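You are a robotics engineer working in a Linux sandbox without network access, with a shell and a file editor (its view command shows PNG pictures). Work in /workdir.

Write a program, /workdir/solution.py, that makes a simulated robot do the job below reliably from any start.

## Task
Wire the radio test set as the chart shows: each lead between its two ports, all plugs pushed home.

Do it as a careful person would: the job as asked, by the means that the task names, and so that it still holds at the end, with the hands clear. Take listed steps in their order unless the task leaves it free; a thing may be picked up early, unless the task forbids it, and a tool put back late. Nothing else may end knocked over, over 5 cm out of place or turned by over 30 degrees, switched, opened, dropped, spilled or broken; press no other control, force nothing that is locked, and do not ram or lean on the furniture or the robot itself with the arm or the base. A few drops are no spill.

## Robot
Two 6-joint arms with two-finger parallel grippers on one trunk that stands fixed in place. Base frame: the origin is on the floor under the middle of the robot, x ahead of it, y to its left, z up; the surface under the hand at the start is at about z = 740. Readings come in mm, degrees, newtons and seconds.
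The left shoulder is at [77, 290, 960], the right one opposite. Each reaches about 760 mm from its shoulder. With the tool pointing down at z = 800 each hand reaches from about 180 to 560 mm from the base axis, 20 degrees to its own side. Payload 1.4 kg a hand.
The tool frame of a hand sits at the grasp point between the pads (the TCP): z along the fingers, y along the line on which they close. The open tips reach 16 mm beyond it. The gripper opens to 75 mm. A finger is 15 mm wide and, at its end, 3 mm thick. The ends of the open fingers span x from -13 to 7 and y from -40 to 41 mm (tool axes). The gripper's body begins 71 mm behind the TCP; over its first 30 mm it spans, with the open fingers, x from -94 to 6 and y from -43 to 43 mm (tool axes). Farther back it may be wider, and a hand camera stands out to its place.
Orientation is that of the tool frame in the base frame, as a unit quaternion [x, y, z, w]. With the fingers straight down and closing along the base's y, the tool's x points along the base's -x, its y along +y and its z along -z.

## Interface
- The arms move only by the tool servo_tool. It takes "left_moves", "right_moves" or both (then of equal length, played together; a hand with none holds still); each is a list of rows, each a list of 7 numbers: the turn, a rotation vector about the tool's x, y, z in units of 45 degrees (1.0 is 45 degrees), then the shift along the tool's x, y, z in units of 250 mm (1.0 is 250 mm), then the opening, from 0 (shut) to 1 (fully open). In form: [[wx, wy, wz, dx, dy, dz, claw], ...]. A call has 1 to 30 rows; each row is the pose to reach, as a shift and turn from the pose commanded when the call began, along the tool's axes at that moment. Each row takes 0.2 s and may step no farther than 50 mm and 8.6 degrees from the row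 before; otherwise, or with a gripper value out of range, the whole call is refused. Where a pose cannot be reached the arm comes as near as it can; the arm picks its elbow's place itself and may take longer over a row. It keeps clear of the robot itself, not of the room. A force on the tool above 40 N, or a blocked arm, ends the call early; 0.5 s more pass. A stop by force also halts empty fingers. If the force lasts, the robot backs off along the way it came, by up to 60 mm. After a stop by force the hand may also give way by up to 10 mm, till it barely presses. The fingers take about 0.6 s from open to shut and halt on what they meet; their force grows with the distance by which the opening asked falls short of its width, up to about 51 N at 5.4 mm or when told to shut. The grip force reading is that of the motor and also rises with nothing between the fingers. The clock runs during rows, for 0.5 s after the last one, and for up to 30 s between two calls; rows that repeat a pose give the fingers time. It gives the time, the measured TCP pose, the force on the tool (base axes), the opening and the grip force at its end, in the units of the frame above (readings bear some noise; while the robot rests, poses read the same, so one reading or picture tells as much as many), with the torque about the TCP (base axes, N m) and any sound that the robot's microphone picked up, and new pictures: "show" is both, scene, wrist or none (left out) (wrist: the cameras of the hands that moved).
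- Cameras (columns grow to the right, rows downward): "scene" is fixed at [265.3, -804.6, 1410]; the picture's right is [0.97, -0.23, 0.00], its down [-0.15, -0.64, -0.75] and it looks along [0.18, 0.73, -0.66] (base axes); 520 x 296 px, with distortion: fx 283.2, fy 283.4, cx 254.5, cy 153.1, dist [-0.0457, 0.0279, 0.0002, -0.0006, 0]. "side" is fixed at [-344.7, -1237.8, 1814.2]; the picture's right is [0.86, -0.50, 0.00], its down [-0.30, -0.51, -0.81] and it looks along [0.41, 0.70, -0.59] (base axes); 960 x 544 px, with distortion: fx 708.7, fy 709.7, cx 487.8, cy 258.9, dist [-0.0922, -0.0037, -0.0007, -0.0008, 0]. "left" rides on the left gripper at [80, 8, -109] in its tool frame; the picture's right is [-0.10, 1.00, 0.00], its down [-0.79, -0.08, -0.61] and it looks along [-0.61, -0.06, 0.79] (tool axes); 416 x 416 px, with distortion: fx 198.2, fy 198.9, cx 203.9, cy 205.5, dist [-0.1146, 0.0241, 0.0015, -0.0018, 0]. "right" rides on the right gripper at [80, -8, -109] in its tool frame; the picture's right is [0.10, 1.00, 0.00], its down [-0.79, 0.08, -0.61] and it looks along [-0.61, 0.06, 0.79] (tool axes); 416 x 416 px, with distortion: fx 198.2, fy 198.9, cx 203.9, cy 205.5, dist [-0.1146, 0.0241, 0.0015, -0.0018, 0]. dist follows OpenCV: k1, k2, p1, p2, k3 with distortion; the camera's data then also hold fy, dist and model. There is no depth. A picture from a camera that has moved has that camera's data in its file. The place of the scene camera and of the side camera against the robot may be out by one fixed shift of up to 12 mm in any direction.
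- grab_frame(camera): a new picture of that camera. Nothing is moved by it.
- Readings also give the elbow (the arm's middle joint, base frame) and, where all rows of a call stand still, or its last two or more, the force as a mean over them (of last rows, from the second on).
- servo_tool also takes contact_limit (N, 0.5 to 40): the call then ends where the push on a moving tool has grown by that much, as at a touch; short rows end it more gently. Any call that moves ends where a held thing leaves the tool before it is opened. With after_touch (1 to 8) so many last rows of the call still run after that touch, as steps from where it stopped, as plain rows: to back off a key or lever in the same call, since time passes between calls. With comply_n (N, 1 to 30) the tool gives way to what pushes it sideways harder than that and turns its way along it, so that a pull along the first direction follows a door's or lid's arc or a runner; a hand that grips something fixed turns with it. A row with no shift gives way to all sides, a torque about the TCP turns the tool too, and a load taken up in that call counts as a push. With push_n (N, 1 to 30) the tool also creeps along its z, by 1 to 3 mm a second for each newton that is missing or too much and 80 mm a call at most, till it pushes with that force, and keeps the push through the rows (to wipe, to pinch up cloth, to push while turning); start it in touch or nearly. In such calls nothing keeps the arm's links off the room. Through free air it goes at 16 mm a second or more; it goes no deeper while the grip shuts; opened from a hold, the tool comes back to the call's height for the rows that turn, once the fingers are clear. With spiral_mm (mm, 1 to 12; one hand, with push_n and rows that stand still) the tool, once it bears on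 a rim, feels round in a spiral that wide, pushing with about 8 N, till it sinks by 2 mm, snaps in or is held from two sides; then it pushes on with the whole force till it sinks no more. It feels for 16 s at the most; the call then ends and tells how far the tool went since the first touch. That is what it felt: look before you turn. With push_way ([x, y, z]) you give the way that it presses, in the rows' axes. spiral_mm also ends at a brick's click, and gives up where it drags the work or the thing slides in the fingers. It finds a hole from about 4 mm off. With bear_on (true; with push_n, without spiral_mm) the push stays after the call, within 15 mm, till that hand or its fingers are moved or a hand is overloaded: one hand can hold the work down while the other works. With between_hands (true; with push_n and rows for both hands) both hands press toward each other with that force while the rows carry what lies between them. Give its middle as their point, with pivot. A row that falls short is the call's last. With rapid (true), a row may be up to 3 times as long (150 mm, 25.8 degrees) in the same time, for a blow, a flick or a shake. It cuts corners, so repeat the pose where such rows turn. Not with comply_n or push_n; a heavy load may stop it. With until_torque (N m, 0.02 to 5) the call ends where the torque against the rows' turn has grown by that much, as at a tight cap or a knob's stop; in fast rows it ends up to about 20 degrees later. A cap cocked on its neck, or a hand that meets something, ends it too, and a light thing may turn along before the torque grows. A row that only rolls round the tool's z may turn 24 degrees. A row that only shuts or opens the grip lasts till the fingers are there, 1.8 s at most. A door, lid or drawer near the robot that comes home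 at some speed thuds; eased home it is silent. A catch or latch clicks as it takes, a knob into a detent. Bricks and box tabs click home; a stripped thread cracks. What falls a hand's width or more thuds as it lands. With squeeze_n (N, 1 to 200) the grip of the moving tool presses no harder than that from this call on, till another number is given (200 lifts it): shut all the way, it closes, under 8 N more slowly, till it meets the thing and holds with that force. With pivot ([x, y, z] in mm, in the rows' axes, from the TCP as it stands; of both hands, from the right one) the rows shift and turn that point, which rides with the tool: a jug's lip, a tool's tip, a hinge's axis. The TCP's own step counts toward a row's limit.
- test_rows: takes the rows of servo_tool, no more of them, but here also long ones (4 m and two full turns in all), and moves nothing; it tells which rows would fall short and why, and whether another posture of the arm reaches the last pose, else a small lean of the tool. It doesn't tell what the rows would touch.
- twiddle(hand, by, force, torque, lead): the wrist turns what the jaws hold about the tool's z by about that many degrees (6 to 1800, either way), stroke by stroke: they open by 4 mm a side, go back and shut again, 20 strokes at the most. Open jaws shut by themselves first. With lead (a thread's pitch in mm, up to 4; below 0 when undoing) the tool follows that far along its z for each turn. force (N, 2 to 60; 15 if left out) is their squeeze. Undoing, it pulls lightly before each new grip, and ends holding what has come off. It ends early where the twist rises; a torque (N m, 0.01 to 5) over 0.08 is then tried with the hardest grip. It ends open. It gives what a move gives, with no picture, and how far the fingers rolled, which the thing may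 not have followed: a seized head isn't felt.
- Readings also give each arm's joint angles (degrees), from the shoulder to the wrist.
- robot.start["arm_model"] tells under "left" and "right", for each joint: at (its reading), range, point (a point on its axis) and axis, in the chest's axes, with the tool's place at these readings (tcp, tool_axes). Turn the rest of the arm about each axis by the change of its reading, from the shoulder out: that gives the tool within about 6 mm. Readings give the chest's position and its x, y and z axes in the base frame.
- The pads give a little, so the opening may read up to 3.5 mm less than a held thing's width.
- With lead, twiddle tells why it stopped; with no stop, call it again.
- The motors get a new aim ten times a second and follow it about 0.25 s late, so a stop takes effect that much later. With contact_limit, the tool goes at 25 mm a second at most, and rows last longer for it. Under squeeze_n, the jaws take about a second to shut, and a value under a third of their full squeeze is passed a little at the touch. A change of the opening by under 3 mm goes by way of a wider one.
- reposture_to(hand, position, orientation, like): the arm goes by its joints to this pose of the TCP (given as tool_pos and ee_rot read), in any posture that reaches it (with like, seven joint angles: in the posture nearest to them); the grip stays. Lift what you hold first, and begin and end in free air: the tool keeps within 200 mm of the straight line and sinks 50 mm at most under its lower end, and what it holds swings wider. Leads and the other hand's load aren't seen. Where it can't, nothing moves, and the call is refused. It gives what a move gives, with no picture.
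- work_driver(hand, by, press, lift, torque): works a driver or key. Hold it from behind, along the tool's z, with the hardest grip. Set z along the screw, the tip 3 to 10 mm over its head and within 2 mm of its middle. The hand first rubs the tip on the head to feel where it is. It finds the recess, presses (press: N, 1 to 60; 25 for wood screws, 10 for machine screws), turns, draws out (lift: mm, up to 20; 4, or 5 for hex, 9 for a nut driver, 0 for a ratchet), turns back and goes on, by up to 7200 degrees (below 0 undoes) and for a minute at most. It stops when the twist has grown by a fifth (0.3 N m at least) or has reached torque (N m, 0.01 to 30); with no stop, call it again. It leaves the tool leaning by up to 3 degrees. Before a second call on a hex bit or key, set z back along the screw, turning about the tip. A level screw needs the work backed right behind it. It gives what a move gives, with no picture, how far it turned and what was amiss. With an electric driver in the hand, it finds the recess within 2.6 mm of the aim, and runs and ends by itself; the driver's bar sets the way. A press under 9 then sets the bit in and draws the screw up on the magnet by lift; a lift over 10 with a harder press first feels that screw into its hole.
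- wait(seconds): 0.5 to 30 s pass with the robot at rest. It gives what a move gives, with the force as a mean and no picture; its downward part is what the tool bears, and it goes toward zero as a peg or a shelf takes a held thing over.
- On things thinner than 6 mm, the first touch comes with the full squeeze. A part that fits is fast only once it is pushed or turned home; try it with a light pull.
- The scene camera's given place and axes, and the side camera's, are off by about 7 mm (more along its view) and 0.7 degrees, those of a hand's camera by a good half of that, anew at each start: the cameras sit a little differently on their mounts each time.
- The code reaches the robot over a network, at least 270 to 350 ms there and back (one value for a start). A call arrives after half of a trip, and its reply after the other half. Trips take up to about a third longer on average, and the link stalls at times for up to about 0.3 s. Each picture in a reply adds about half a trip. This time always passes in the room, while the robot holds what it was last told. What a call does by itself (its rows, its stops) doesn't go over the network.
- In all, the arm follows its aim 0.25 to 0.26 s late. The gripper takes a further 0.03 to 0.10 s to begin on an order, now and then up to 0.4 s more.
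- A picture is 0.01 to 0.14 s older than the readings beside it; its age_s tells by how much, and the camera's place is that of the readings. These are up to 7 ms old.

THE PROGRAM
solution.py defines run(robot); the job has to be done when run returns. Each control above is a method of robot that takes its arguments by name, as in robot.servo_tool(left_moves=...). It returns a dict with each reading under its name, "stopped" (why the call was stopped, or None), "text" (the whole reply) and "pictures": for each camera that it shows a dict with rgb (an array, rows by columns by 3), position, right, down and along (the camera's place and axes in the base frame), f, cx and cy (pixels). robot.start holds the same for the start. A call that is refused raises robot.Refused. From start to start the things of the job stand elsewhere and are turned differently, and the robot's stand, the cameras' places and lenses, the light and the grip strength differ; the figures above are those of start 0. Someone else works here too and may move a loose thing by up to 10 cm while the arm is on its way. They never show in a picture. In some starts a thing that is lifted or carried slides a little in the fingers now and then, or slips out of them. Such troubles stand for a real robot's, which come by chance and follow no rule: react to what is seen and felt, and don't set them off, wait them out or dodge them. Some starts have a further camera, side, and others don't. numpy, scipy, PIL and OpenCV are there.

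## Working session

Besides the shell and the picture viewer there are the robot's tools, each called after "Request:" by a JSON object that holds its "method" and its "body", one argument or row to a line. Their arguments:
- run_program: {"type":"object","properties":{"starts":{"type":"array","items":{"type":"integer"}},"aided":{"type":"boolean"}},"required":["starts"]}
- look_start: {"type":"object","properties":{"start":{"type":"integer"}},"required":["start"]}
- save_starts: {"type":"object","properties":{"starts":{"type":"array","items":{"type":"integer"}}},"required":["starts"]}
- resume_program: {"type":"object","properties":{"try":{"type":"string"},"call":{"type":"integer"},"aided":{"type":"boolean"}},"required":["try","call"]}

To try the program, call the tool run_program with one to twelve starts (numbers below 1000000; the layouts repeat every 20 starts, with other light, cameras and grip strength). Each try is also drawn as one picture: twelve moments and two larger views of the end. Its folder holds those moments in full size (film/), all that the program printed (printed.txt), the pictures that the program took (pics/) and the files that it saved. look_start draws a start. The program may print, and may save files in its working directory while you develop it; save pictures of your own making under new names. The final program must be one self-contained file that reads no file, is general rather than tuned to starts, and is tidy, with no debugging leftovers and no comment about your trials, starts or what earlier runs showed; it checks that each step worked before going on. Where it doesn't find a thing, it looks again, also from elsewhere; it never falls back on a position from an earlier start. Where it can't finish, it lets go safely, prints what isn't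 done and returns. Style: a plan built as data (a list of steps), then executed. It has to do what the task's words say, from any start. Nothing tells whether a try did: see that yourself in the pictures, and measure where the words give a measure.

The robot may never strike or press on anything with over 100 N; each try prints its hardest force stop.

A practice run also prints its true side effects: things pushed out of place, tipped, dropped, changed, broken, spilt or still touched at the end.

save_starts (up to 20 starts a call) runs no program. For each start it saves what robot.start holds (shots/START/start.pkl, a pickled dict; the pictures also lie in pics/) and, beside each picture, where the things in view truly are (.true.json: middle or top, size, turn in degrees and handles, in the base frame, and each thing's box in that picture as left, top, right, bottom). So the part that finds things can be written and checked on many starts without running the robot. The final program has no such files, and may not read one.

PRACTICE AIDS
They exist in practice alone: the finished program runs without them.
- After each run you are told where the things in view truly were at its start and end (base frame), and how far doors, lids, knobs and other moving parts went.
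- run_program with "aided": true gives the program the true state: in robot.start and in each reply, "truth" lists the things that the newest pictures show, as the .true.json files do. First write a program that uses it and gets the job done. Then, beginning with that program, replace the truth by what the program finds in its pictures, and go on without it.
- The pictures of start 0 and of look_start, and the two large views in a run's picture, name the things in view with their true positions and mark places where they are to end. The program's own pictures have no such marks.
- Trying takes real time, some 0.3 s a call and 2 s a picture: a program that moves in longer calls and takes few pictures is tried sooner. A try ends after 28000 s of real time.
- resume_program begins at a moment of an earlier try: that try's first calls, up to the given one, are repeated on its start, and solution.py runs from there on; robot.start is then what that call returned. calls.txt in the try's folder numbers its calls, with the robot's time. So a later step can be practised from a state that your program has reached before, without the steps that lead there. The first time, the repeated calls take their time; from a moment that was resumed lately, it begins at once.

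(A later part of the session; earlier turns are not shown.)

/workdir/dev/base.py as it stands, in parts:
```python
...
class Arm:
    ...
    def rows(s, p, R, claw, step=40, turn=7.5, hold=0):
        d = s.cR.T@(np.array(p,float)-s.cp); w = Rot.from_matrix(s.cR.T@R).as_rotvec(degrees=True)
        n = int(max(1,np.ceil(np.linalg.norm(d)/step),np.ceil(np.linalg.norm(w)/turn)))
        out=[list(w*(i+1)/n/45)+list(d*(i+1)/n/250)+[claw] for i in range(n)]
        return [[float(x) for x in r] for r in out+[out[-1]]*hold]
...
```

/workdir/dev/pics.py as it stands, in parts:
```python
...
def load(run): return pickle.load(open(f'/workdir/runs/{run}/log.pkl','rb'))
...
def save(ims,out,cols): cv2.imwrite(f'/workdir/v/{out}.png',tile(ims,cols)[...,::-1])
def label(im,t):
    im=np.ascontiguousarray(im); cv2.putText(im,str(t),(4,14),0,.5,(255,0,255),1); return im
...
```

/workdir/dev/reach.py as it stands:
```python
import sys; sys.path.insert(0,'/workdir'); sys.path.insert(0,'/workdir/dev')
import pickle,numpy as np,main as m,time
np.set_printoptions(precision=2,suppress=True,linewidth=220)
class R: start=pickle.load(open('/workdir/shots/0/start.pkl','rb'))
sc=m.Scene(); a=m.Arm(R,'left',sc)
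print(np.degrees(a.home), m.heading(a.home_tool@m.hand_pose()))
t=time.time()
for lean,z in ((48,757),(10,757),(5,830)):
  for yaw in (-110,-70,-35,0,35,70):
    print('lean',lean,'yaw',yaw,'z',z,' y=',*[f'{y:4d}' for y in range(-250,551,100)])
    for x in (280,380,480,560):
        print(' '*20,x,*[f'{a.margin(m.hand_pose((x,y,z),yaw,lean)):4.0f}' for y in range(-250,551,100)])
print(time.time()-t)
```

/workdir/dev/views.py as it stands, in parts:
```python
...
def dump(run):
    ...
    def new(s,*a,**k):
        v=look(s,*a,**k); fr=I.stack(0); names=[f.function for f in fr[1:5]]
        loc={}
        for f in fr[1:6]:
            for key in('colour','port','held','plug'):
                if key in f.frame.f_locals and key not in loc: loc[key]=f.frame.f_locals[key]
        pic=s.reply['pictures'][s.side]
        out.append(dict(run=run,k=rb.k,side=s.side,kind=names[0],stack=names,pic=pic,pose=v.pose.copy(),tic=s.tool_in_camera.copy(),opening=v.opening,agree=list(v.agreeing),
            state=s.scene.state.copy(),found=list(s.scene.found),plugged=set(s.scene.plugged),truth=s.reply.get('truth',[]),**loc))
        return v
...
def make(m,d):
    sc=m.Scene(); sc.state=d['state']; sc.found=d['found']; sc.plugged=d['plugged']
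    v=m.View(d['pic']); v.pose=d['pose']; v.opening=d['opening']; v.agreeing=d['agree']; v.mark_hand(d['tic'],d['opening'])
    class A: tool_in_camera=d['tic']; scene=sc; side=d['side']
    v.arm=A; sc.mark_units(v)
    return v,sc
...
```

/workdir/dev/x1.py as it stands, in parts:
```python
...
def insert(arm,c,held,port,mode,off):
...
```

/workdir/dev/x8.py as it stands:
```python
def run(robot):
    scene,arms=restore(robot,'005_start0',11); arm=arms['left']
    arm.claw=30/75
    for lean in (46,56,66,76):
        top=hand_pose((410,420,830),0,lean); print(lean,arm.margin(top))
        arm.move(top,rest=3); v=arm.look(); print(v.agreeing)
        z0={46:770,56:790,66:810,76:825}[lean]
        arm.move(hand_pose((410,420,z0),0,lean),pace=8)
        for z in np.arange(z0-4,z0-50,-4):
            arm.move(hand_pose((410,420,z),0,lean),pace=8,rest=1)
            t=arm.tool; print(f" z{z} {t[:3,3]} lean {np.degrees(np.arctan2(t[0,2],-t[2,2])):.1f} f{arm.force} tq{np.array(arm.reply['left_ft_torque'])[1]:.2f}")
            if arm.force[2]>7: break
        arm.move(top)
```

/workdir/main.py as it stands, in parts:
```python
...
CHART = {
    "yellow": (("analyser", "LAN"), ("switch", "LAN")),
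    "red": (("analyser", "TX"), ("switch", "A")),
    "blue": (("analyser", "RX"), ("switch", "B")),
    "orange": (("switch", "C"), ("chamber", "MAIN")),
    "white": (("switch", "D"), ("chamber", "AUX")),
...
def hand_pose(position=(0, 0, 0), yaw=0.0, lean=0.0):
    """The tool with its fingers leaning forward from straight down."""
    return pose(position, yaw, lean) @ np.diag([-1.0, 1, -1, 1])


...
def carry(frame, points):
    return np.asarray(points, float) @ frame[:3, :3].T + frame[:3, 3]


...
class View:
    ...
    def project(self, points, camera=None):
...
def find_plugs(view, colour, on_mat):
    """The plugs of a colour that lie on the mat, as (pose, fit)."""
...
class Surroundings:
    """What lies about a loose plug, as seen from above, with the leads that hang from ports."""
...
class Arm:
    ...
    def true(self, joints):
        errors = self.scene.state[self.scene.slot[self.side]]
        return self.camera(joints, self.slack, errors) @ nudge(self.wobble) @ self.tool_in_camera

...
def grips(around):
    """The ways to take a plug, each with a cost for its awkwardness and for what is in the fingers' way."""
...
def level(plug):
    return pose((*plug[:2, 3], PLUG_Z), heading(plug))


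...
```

View /workdir/v/a.png

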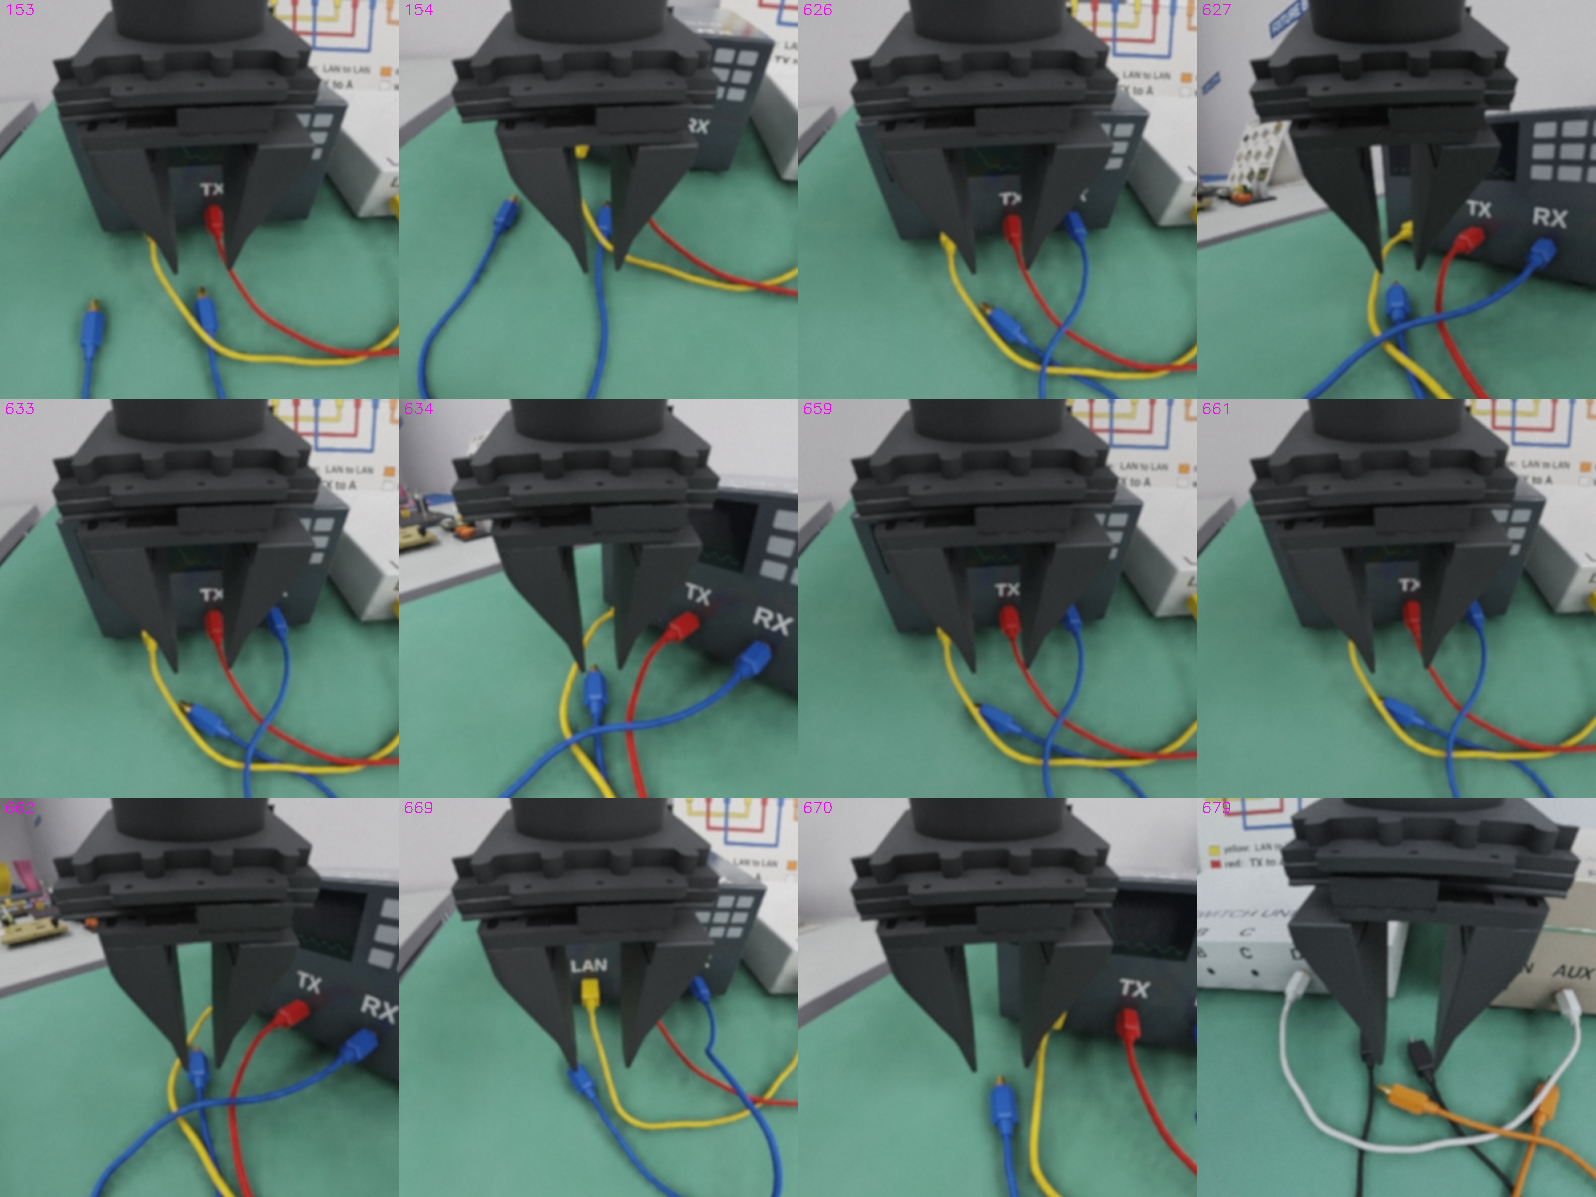

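```bash
cd /workdir && python dev/brief.py 015_start5 | sed 's/SW.*/SW../; s/ L\[[^ ]*//g' | cut -c1-130 | head -62; python dev/brief.py 015_start3 | sed 's/SW.*/SW../; s/ L\[[^ ]*//g' | cut -c1-130 | head -50
```

```text
== survey left left [8, 9, 17] ['switch',
== survey right right [11, 14, 14] ['switch',
== take_stock
== yellow analyser LAN
  14 60s [(416,144,-8),(427,230,-6)] l work c0 h0.68 d[-1.7,-0.3,0.4] s14.3 i0.46 p[2.4,2.4,-3.3] x i0.47 p[3.6,0.2,-0.6] SNAP
== yellow switch LAN
  29 103s [(416,145,-6)] l work c0 h0.56 d[-2.7,0.4,-1.1] s14.5 i0.29 p[-0.6,1.4,-4.1] x i0.3 p[1.1,-4.7,-0.2] x i0.3 p[3.2,0.4,-1
== red analyser TX
  56 172s [(390,45,8),(402,-40,7)] l boot 18 0 0 c98 w650->(390,27,8) h0.8 d[0.2,-0.5,1.2] s0.5
  64 189s [(392,44,8),(402,-41,6)] l boot 33 0 0 c101 w593->(392,26,8) h0.74 d[1.2,-0.9,-0.5] s0.9
  74 210s [(394,43,7),(402,-41,7)] l boot 48 0 0 c107 w594->(394,25,7) h0.56 d[0.1,1.1,-0.3] s0.2
  81 228s [(396,43,6),(402,-40,7)] l cable 0 18 0 0 c107 w638->(396,25,6) h0.0
  83 236s [(396,43,6),(402,-41,7)] l cable 0 4 0 0 c110 w673->(396,25,6) h0.0
  85 242s [(396,43,6),(403,-41,7)] l cable 0 33 0 0 c112 w642->(396,25,6) h0.68 d[-0.9,0.6,-1.1] s1.6
  93 261s [(397,24,4),(403,-41,7)] l work c0 h0.51 d[-0.3,1.1,-0.2] s14.5 i0.47SW..
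== red switch A
  113 312s [(399,-17,-63)] l work c0 h0.45 d[0.9,0.3,0.8] s14.5 i0.5SW..
  151 411s [(408,-1,-46)] l work c0 h0.55 d[-1.4,0.6,-0.7] s14.5 i0.48SW..
== orange switch C
  167 452s [(436,-406,15),(458,-490,15)] r work c0 h0.69 d[0.3,-1.1,1.2] s14.5 i0.41SW..
  204 552s [(425,-100,26),(458,-490,15)] r body 0 18 0 0 c62 w361->(425,-136,26) h0.67 d[-4.,0.9,-0.8] s14.5
  215 575s [(429,-123,22),(458,-490,15)] r work c0 h0.56 d[-2.6,0.8,0.4] s14.5 i0.42SW..
  253 680s [(422,-110,11),(458,-490,15)] r work c58 h0.56 d[-2.,0.4,0.5] s14.5 i0.43SW..
  291 778s [(417,-105,17),(458,-490,15)] r work c0 h0.57 d[-0.6,0.6,0.3] s14.5 i0.42SW..
  327 865s [(420,-103,15),(458,-490,15)] r work c0 h0.57 d[-0.6,0.2,0.2] s14.5 i0.45 p[2.,-0.4,0.1] SNAP
== orange chamber MAIN
  342 904s [(398,-337,-54)] r work c0 h0.59 d[0.2,0.5,0.6] s14.5 i0.6 p[3.6,0.4,0.5] SNAP
== black switch DC
  353 937s [(455,-184,10),(470,-269,10)] r work c0 h0.59 d[-2.1,-0.5,0.7] s14.5 i0.43SW..
== black chamber DC
  382 1009s [(471,-269,11)] r work c0 h0.74 d[12.8,-6.2,29.6]
  391 1030s [(471,-269,11)] r work c40 h0.78 STOP d[5.6,-3.7,22.9]
  400 1050s [(471,-269,10)] r work c80 h0.78 STOP d[1.6,-0.8,16.9]
  408 1070s [(471,-269,10)] r body 0 48 0 0 c105 w0->(417,-287,10) h0.73 d[4.7,-3.8,20.8]
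  414 1088s [(471,-269,11)] r body -7 48 0 0 c114 w0->(417,-233,11) h0.78 d[5.2,-2.8,12.8]
  420 1106s [(471,-269,11)] r boot 48 0 0 c137 w0->(417,-233,11) h0.77 d[-1.2,0.1,1.,] s13.8
  427 1125s [(472,-268,9)] r cable 0 33 0 0 c141 w0->(418,-232,9) h0.77 d[-0.1,-2.,19.4]
FAILED
== white chamber AUX
  433 1141s [(371,-86,-6),(373,-184,-9)] r cable 4 4 0 0 c177 w325->(391,-166,-9) h0.0
  435 449s [(371,-86,-5),(372,-183,-9)] l cable 4 4 180 0 c179 w361->(390,-165,-9) h0.79 d[0.1,1.7,3.6]
  450 1189s [(371,-87,-5),(373,-184,-9)] r cable 3 4 0 0 c203 w342->(355,-94,-9) h0.0
  452 1196s [(371,-86,-5),(372,-183,-9)] r cable 4 4 0 0 c221 w336->(390,-165,-9) h0.0
  454 1203s [(371,-86,-5),(372,-183,-9)] r cable 4 4 0 0 c259 w358->(390,-165,-9) h0.0
  456 1186s [(371,-86,-5),(372,-184,-9)] l cable 4 4 180 0 c218 w336->(390,-166,-9) h0.83 d[-3.7,2.1,-2.3] s1.8
  473 1255s [(371,-86,-6),(379,-181,-15)] r cable 3 18 0 0 c219 w318->(397,-163,-15) h0.0
FAILED
== white switch D
  475 1262s [(370,-86,-6),(379,-180,-15)] r work c0 h0.85 d[0.4,0.2,0.7] s14.5 i0.2 p[2.5,-0.5,0.6] SNAP
== blue analyser RX
  487 1297s [(298,222,32),(339,163,35)] l body 0 4 0 0 c89 w0->(334,276,32) h0.89 d[1.3,0.7,-0.8] s14.5
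  495 1317s [(334,275,34),(339,162,36)] l body 0 18 0 0 c103 w0->(334,293,-16) h0.88 d[0.6,-0.4,0.8] s14.5
  503 1338s [(333,291,16),(339,162,34)] l body 7 18 0 0 c132 w0->(351,309,16) h0.89 d[-0.2,0.3,0.8] s14.5
  511 1358s [(351,309,25),(339,162,33)] l work c0 h0.67 d[-0.3,-0.3,-0.3] s14.5 i0.55 p[2.4,0.3,-1.,] SNAP
== blue switch B
  522 1388s [(339,163,37)] l cable 2 4 0 0 c234 w2385->(339,271,0) h0.0
  524 1396s [(339,163,37)] l cable 0 4 180 0 c214 w2342->(303,199,37) h0.4 d[0.,1.4,0.5] s2.3
  532 1424s [(319,177,1)] l cable 0 4 0 0 c176 w771->(337,285,1) h0.0
  534 1430s [(319,177,1)] l cable 0 4 0 0 c217 w940->(337,285,1) h0.0
  536 1437s [(319,177,1)] l boot 4 0 0 c211 w939->(319,285,1) h0.89 d[1.6,-0.5,0.5] s14.3
  543 1452s [(320,177,1)] l boot 4 0 0 c252 w959->(320,267,1) h0.88 d[-2.3,0.2,-1.2] s1.4
  550 1468s [(322,176,2)] l cable 0 4 0 0 c257 w1036->(340,284,2) h0.0
== survey left left [6, 6, 16] ['analyser',
== survey right right [12, 15, 15] ['analyser',
== take_stock
== black chamber DC
  15 65s [(442,-368,-9),(430,-453,-8)] r work c0 h0.82 d[-0.9,0.9,-0.2] s14.5 i0.43SW..
  51 154s [(443,-370,12),(413,-509,-3)] r work c8 h0.9 d[-0.6,0.8,0.,] s14.5 i0.46SW..
  86 238s [(443,-370,13),(420,-517,-10)] r work c5 h0.91 d[0.1,0.5,0.7] s14.3 i0.47 p[4.1,0.3,-0.7] SNAP
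== black switch DC
  100 272s [(443,-370,14)] r work c0 h0.82 d[-0.1,-0.2,0.9] s14.3 i0.34SW..
== white chamber AUX
  118 318s [(352,-232,-31),(392,-157,-28)] r work c0 h0.88 d[0.4,-1.4,-0.4] s14.5 i0.46 p[2.,1.2,-1.2] SNAP
== white switch D
  129 350s [(413,-157,54)] r body 7 4 0 3.5 c154 w1097->(413,-229,54) h0.88 d[0.9,-0.2,0.6] s14.5
  137 372s [(418,-219,34)] r body 7 18 0 3.5 c501 w1430->(418,-165,34) h0.88 d[0.2,0.3,0.2] s14.5
  146 392s [(413,-164,54)] r body 7 4 0 3.5 c247 w1112->(413,-236,54) h0.87 d[2.1,-1.9,0.8] s14.5
  157 417s [(412,-235,29)] r body 7 18 0 3.5 c588 w1417->(412,-181,29) h0.88 d[1.,0.4,0.5] s14.5
  165 436s [(407,-183,47)] r body 7 4 0 3.5 c322 w1150->(407,-237,47) h0.89 d[2.4,0.3,0.5] s14.5
  173 455s [(407,-236,30)] r body 7 4 0 3.5 c439 w1223->(407,-182,30) h0.9 d[1.6,-0.5,2.,] s14.5
  183 477s [(406,-182,48)] r body 7 4 0 0 c381 w1140->(406,-236,48) h0.88 d[0.5,0.1,0.4] s14.5
FAILED
== red analyser TX
  192 500s [(385,-69,49),(378,-235,55)] r body 0 18 0 0 c75 w0->(385,-69,-25) h0.82 d[1.1,0.7,-1.2] s14.5
  202 526s [(386,-235,53)] r cable 1 33 0 0 c435 w1540->(368,-145,-27) h0.38 d[4.2,-0.5,3.4]
  213 552s [(374,-237,60)] r body 7 4 0 0 c197 w156->(356,-165,-30) h0.73 STOP d[4.1,-4.8,12.3]
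  222 572s [(373,-242,60),(386,-211,23)] r cable 2 18 0 0 c361 w1147->(368,-193,23) h0.77 d[4.9,-0.2,6.1]
  231 592s [(373,-242,60),(386,-211,23)] r body 7 4 0 3.5 c337 w915->(386,-193,23) h0.83 d[2.1,0.3,0.2] s14.5
  241 615s [(373,-242,59),(386,-192,26)] r body 0 4 0 0 c160 w0->(386,-84,-14) h0.86 d[-3.1,0.9,-0.9] s14.7
  250 641s [(392,-249,46)] r boot 48 0 0 c761 w1222->(356,-141,-24) h0.76 STOP d[-0.7,0.3,1.4] s0.0
FAILED
== red switch A
  262 668s [(407,-200,15),(388,-246,57)] r cable 2 33 0 0 c435 w914->(370,-174,-29) h0.7 d[-0.3,-0.5,-0.5] s2.5
  270 691s [(384,-198,-13),(412,-178,8)] r cable 2 4 0 0 c200 w368->(348,-144,-13) h0.0
  272 698s [(412,-179,8),(384,-198,-13)] r cable 2 18 0 0 c235 w362->(366,-144,-13) h0.0
  274 704s [(412,-179,8),(384,-198,-13)] r cable 1 33 0 0 c232 w380->(384,-144,-13) h0.73 d[-0.,-1.3,-0.4] s2.5
  283 726s [(407,-141,2),(384,-155,-17)] r cable 1 4 0 0 c176 w490->(384,-173,-17) h0.0
  285 732s [(406,-140,2),(384,-155,-16)] r cable 1 18 0 0 c174 w471->(402,-173,-16) h0.48 d[-0.8,-1.,-0.5] s2.8
  293 750s [(422,-152,8),(401,-172,-14)] r cable 1 48 0 0 c222 w537->(419,-208,-14) h0.59 d[-5.3,-6.7,3.3]
FAILED
== yellow switch LAN
  304 773s [(442,117,-11),(421,33,-13)] r work c0 h0.55 d[-0.3,-0.2,0.3] s14.3 i0.38SW..
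  333 852s [(443,115,7),(420,-2,-3)] r work c0 h0.57 d[0.6,0.8,1.,] s14.3 i0.39 p[2.1,1.5,1.2] x i0.52 p[1.1,3.8,0.6] x i0.53 p[0.
  364 933s [(443,115,9),(417,0,-1)] r work c0 h0.54 d[1.2,-0.3,-0.5] s14.5 i0.38 p[2.3,2.5,-0.7] x i0.37SW..
  400 1022s [(443,115,10),(418,0,-1)] r work c0 h0.58 d[1.5,-1.1,-0.,] s14.5 i0.4 p[5.,-0.2,-0.6] SNAP
== yellow analyser LAN
  418 1066s [(443,114,7)] l work c0 h0.64 d[-2.2,1.8,0.7] s14.5 i0.49 p[4.1,-1.,0.,] SNAP
== blue switch B
  430 1097s [(386,242,-15),(362,159,-15)] l body 7 4 0 0 c89 w1662->(380,141,-15) h0.74 d[2.1,-0.7,-0.8] s14.5
  440 1117s [(372,145,-18),(385,242,-15)] l body 7 18 0 0 c111 w131->(390,127,-18) h0.9 d[0.,0.8,0.7] s14.5
  448 1062s [(387,129,-18),(386,242,-17)] r work c0 h0.83 d[1.6,13.3,12.7]
  459 1165s [(387,130,-18),(386,242,-16)] r work c40 h0.8 d[1.8,14.1,14.,]
```

View /workdir/runs/015_start3/film.png

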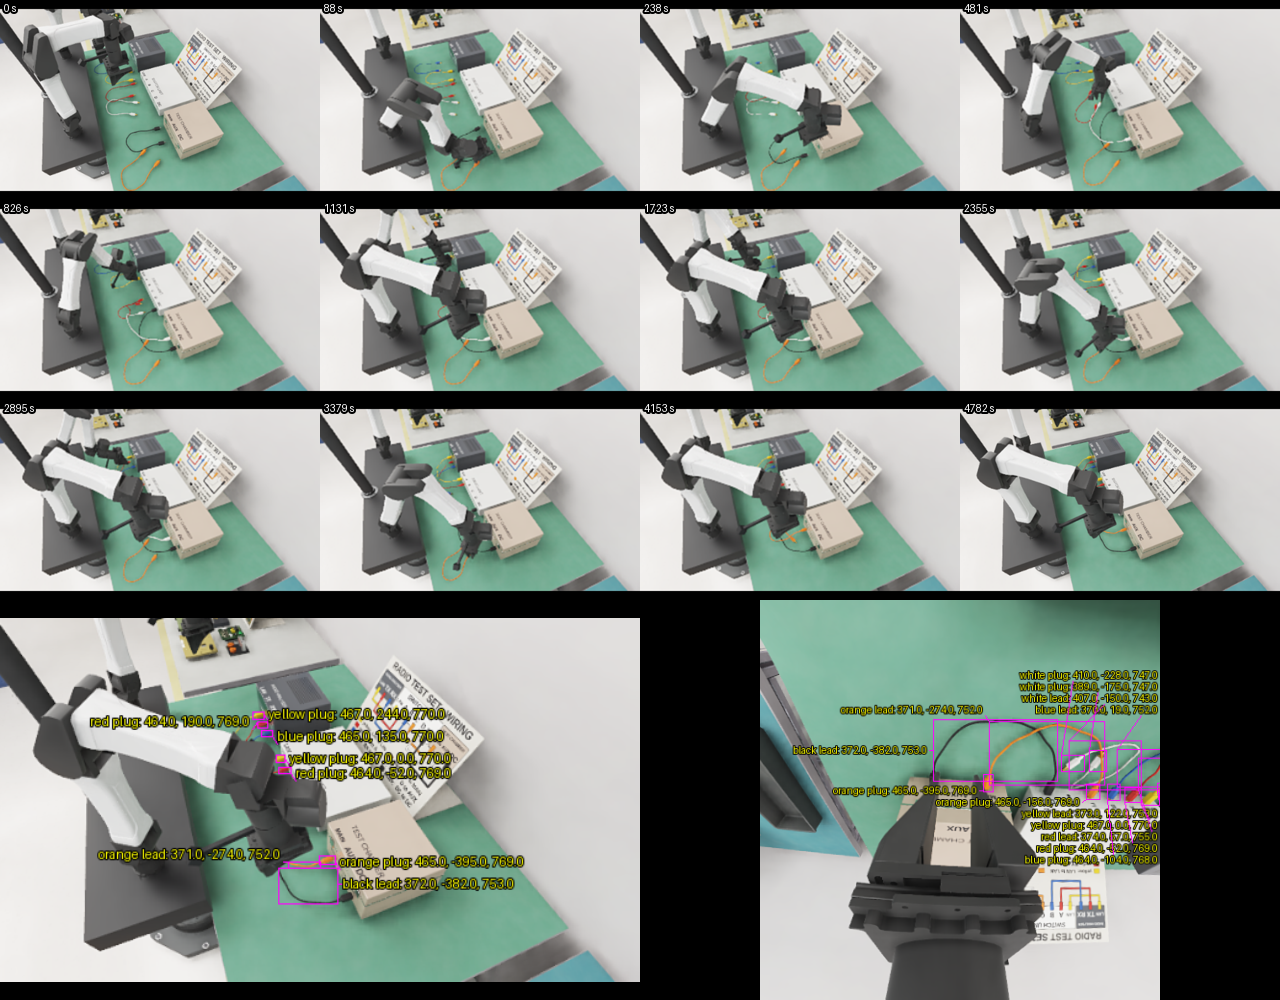

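```bash
cd /workdir && python - <<'E'
import cv2
a=cv2.imread('start0/pics/000_scene.png'); b=cv2.imread('start0/pics/000_side.png')
print(a.shape,b.shape)
import pickle
st=pickle.load(open('runs/015_start0/log.pkl','rb'))[0]
P=st['pictures']; print(list(P))
a=cv2.resize(P['scene']['rgb'][...,::-1][:, :260],None,fx=2.5,fy=2.5,interpolation=cv2.INTER_CUBIC)
b=cv2.resize(P['side']['rgb'][...,::-1][100:396,250:600],None,fx=2.5,fy=2.5,interpolation=cv2.INTER_CUBIC)
import numpy as np
cv2.imwrite('v/a.png',np.hstack([a,b]))
E
grep -l "test_rows" dev/*.py; grep -n -i "stand\|172" dev/x8.py dev/y1.py dev/reach.py | head
```

```text
(296, 520, 3) (544, 960, 3)
['scene', 'right', 'left', 'side']
dev/e1.py
dev/y1.py
```

View /workdir/v/a.png

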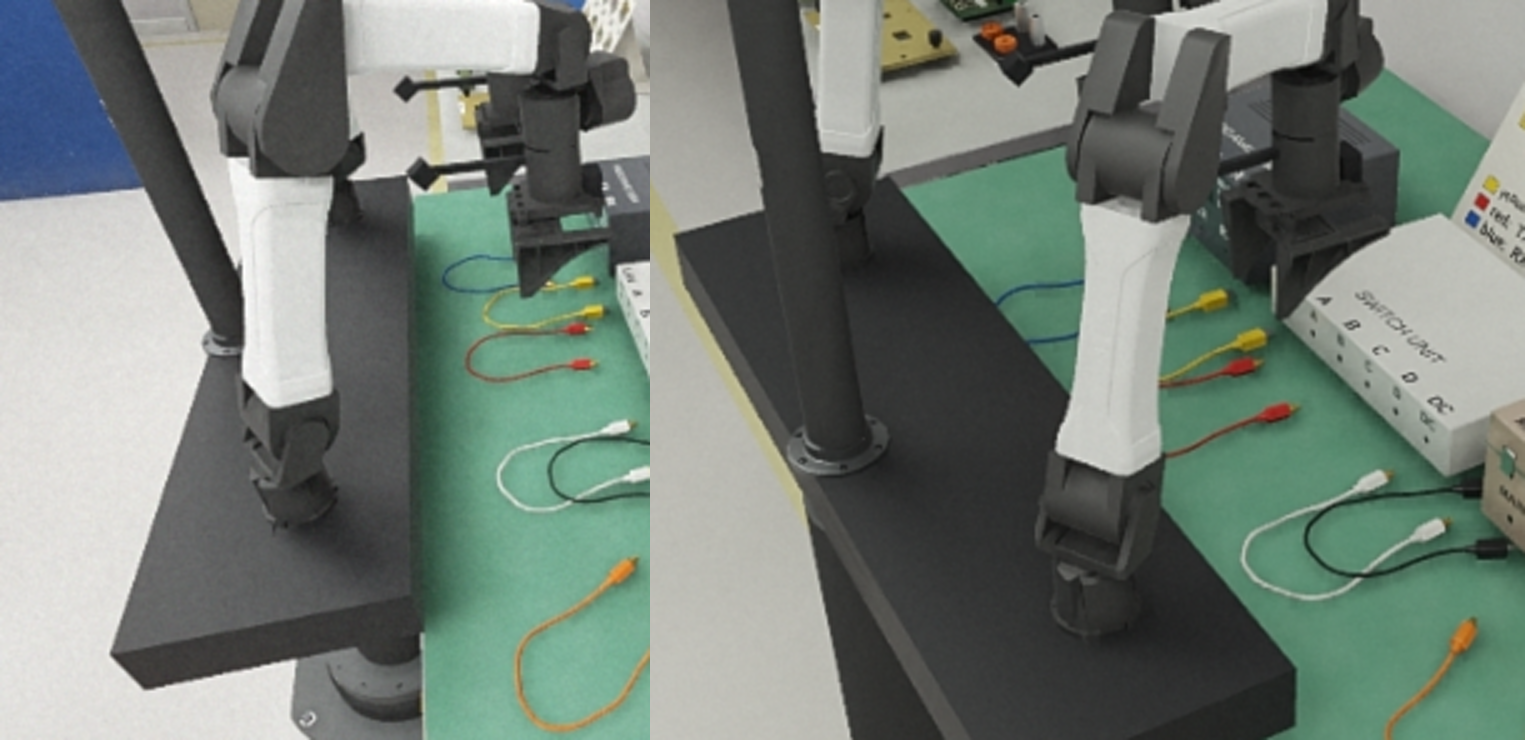

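```bash
cd /workdir && python - <<'E'
import pickle,numpy as np,cv2
st=pickle.load(open('runs/015_start0/log.pkl','rb'))[0]; P=st['pictures']
def ray(p,px):
    K=np.array([[p['f'],0,p['cx']],[0,p['fy'],p['cy']],[0,0,1]])
    u=cv2.undistortPoints(np.array([[px]],float),K,np.array(p['dist']))[0,0]
    d=u[0]*np.array(p['right'])+u[1]*np.array(p['down'])+np.array(p['along']); return np.array(p['position']),d/np.linalg.norm(d)
def tri(a,b):
    (o1,d1),(o2,d2)=ray(P['scene'],np.array(a)/2.5),ray(P['side'],(np.array(b)-(650,0))/2.5+(250,100))
    t=np.linalg.lstsq(np.c_[d1,-d2],o2-o1,rcond=None)[0]; return (o1+t[0]*d1).round(),(o2+t[1]*d2).round()
print(tri((410,598),(1296,668)),tri((409,177),(891,180)),tri((419,633),(1294,726)))
E
cat dev/y1.py | head -40; tail -30 runs/014_start0/printed.txt | cut -c1-200; python - <<'E'
import pickle
st,log=pickle.load(open('/workdir/runs/015_start7/log.pkl','rb'))
print([t for t in log[-5][2]['truth'] if 'lead' in t['name']][:2])
E
```

```text
(array([ 158., -450.,  891.]), array([ 158., -450.,  891.])) (array([156., 365., 891.]), array([160., 371., 905.])) (array([ 154., -450.,  837.]), array([ 155., -454.,  835.]))

def run(robot):
    import pickle
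    sc = Scene(); arm = Arm(robot, "right", sc); left = Arm(robot, "left", sc)
    left.move(hand_pose((310, 470, 960), 0, 10))
    out = []
    def test(goals):
        poses = [arm.nominal(arm.command)]; q = arm.joints
        for g in goals:
            for p in line(arm.true(q), g, 80, 20): q = arm.invert(arm.true, p, q)
            poses.append(arm.nominal(q))
        rows = [twist_of(inverse(poses[0]) @ each) for each in poses[1:]]
        rows = [[*map(float, np.r_[row[3:] / np.radians(45), row[:3] / 250]), .3] for row in rows]
        return robot.test_rows(right_moves=rows)
    arm.move(hand_pose((400, -300, 830), 0, 20))
    first = True
    for lean in (48, 18):
      for y in (-500, -300, -100, 100):
        for yaw in (-80, -45, 0, 45, 80):
            xs = list(range(440, 199, -20)); goals = [hand_pose((x, y, 757), yaw, lean) for x in xs]
            ms = [round(arm.margin(g)) for g in goals]
            goals = [g for g, k in zip(goals, ms) if k > 0]
            if not goals: continue
            r = test(goals)
            out.append((lean, y, yaw, [(x, k) for x, k in zip(xs, ms) if k > 0], r))
    pickle.dump(out, open("out.pkl", "wb"))
calls 37 pics 0 real 35 in calls 28
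[{'name': 'yellow lead', 'centre': [423.0, 270.0, 754.0], 'corners': [[419.0, 177.0, 756.0], [488.0, 150.0, 770.0], [489.0, 395.0, 770.0], [412.0, 353.0, 750.0]], 'top_z': 770.0}, {'name': 'red lead', 'centre': [422.0, 216.0, 753.0], 'corners': [[410.0, 133.0, 747.0], [489.0, 97.0, 769.0], [488.0, 340.0, 767.0], [426.0, 310.0, 753.0]], 'top_z': 769.0}]
```

```bash
cd /workdir && python - <<'E'
import pickle,re,numpy as np,sys
sys.path.insert(0,'.'); import main as m
for lean,y,yaw,xs,r in pickle.load(open('runs/014_start0/out.pkl','rb')):
    if y>-300 or lean!=48: continue
    t=r['text']; rows=[int(a) for a in re.findall(r'row (\d+)',t)]
    def ok(x,lim):
        p=m.carry(m.hand_pose((x,y,757),yaw,lean),m.HAND); return not ((p[:,0]<172)&(p[:,2]<900)&(np.abs(p[:,1])<lim)).any()
    print(lean,y,yaw,'margin>8 to',min([x for x,k in xs if k>8],default=None),'short at',xs[rows[0]-1] if rows else None,'rule',min(x for x in range(200,440,10) if ok(x,9999)),'new',min(x for x in range(200,440,10) if ok(x,465)),t[-90:].replace('\n',' '))
E
python - <<'E'
# arcs of strung leads, from the truth's corners, and loose plugs of all layouts
import pickle,glob,json,numpy as np
for s in range(20):
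    f=sorted(glob.glob(f'/workdir/shots/{s}/*side.true.json')+glob.glob(f'/workdir/shots/{s}/*/*side.true.json')+glob.glob(f'/workdir/shots/{s}/*scene.true.json'))
    if s==0: print(f)
E
ls shots | tr '\n' ' '; ls shots/0; cat dev/lay.py | head -30
```

```text
48 -500 -80 margin>8 to 240 short at None rule 240 new 240 every row is in reach
48 -500 -45 margin>8 to 280 short at (260, 7) rule 310 new 310  from here; it does with the tool turned by [7.0, -7.0, 11.0] degrees about the base axes)
48 -500 0 margin>8 to 200 short at None rule 330 new 260 every row is in reach
48 -500 45 margin>8 to 300 short at None rule 310 new 200 every row is in reach
48 -300 -80 margin>8 to 300 short at None rule 240 new 240 every row is in reach
48 -300 -45 margin>8 to 300 short at (260, 5) rule 310 new 310 om here; it does with the tool turned by [-14.0, 14.0, -22.0] degrees about the base axes)
48 -300 0 margin>8 to 360 short at None rule 330 new 330 every row is in reach
48 -300 45 margin>8 to 300 short at (240, 2) rule 310 new 310 e from here; it does with the tool turned by [7.0, 7.0, 11.0] degrees about the base axes)
48 -300 80 margin>8 to 300 short at None rule 240 new 240 every row is in reach
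['/workdir/shots/0/pics/000_side.true.json']
0 1 10 11 12 13 14 15 16 17 18 19 2 3 4 5 6 7 8 9 pics
start.pkl
import sys; sys.path.insert(0,'/workdir')
import pickle,cv2,numpy as np
import main as m
ims=[]
for s in range(20):
    st=pickle.load(open(f'/workdir/shots/{s}/start.pkl','rb'))
    im=st['pictures']['right']['rgb'][::-1,::-1,::-1]
    im=cv2.resize((255*(im[170:416,40:416]/255.)**.8).astype(np.uint8),None,fx=1.25,fy=1.25,interpolation=cv2.INTER_CUBIC)
    cv2.putText(im,str(s),(5,20),0,.7,(255,0,255),2); ims.append(im)
cv2.imwrite('/workdir/v/a.png',np.vstack([np.hstack(ims[i:i+4]) for i in range(0,20,4)]))
```

```bash
cd /workdir && sed -i "s/for key in('colour','port','held','plug')/for key in('colour','port','held','plug','spot')/" dev/views.py && (export OMP_NUM_THREADS=1 OPENBLAS_NUM_THREADS=1; time (printf '%s\n' 015_start{3,5,4,6,0,1,2,7} | xargs -P2 -n1 python dev/views.py)) 2>&1 | tail -12; ls -la runs/015_start3 | cut -c20-
```

```text
Still running in the background as job /tmp/bash_jobs.1000/688c392942f3 (pid 4707).
```

```bash
cd /workdir && cat /tmp/bash_jobs.1000/688c392942f3/stdout | tail -12; cat > dev/evals.py <<'E'
"""evals.py run:k run:k ... : the view of a locate call with masks"""
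import sys; sys.path.insert(0,'/workdir/dev'); sys.path.insert(0,'/workdir')
from views import *; from pics import save,label
import main as m, cv2, functools
views=functools.lru_cache(3)(views)
def show(ds,out='a',cols=3,r=90,s=1.45):
    ims=[]
    for d in ds:
        v,sc=make(m,d); c=d['colour']
        f=sorted(m.find_plugs(v,c,sc.on_mat),key=lambda e:np.linalg.norm(e[0][:2,3]-d['spot'][:2]))
        if not f: continue
        strung=[l for l,e in m.CHART.items() if sc.plugged&set(e)]
        a=m.Surroundings(v,c,m.level(f[0][0]),strung)
        im=np.clip(v.rgb,0,255).astype(np.uint8); ov=im.copy()
        ov[a.low>0]=(255,255,0); ov[a.tall>0]=(0,255,255); ov[a.hanging>0]=(255,0,255)
        x,y=v.project(f[0][0][:3,3]).astype(int); x=np.clip(x,r,416-r); y=np.clip(y,r,416-r)
        t=np.hstack([cv2.resize(i[y-r:y+r,x-r:x+r][::-1,::-1],None,fx=s,fy=s,interpolation=cv2.INTER_CUBIC) for i in(im,ov)])
        ims.append(label(t,f"{d['run'][-2:]} {d['k']} {c} w{m.grips(a)[0].cost:.0f}"))
    save(ims,out,cols)
def pick(args,pre):
    for a in args:
        s,k=a.split(':'); yield next(d for d in views(f'{pre}_start{s}') if d['k']==int(k))
if __name__=='__main__': show(list(pick(sys.argv[2:],sys.argv[1])))
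E
python dev/evals.py 015 3:129 3:137 3:146 3:202 3:430 5:56 5:433 5:522 5:532 2:130 2:154 2:188 2:303 2:410 4:153; python - <<'E'
import pickle
for s in range(8):
    _,log=pickle.load(open(f'/workdir/runs/015_start{s}/log.pkl','rb'))
    print(s,[(k+1,e[2]['heard']) for k,e in enumerate(log) if e[2].get('heard') and 'snap' not in str(e[2]['heard'])])
E
```

```text
 agent      4096 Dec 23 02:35 .
 agent      4096 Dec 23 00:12 ..
 agent     44269 Jan  1  1970 calls.txt
 agent      4096 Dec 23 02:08 film
 agent   1252739 Jan  1  1970 film.png
 agent 251857603 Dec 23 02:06 log.pkl
 agent     80459 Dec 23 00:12 main.py
 agent    112645 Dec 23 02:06 notes.txt
 agent     36864 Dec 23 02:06 pics
 agent       159 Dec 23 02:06 printed.txt
 agent     81543 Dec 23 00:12 solution.py
 agent 228365004 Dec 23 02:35 views.pkl
0 [(555, 'pop'), (562, 'pop'), (569, 'pop'), (576, 'pop')]
1 []
2 []
3 [(1556, 'pop')]
4 [(746, 'pop')]
5 []
6 [(42, 'pop'), (50, 'pop'), (58, 'pop'), (66, 'pop')]
7 []
```

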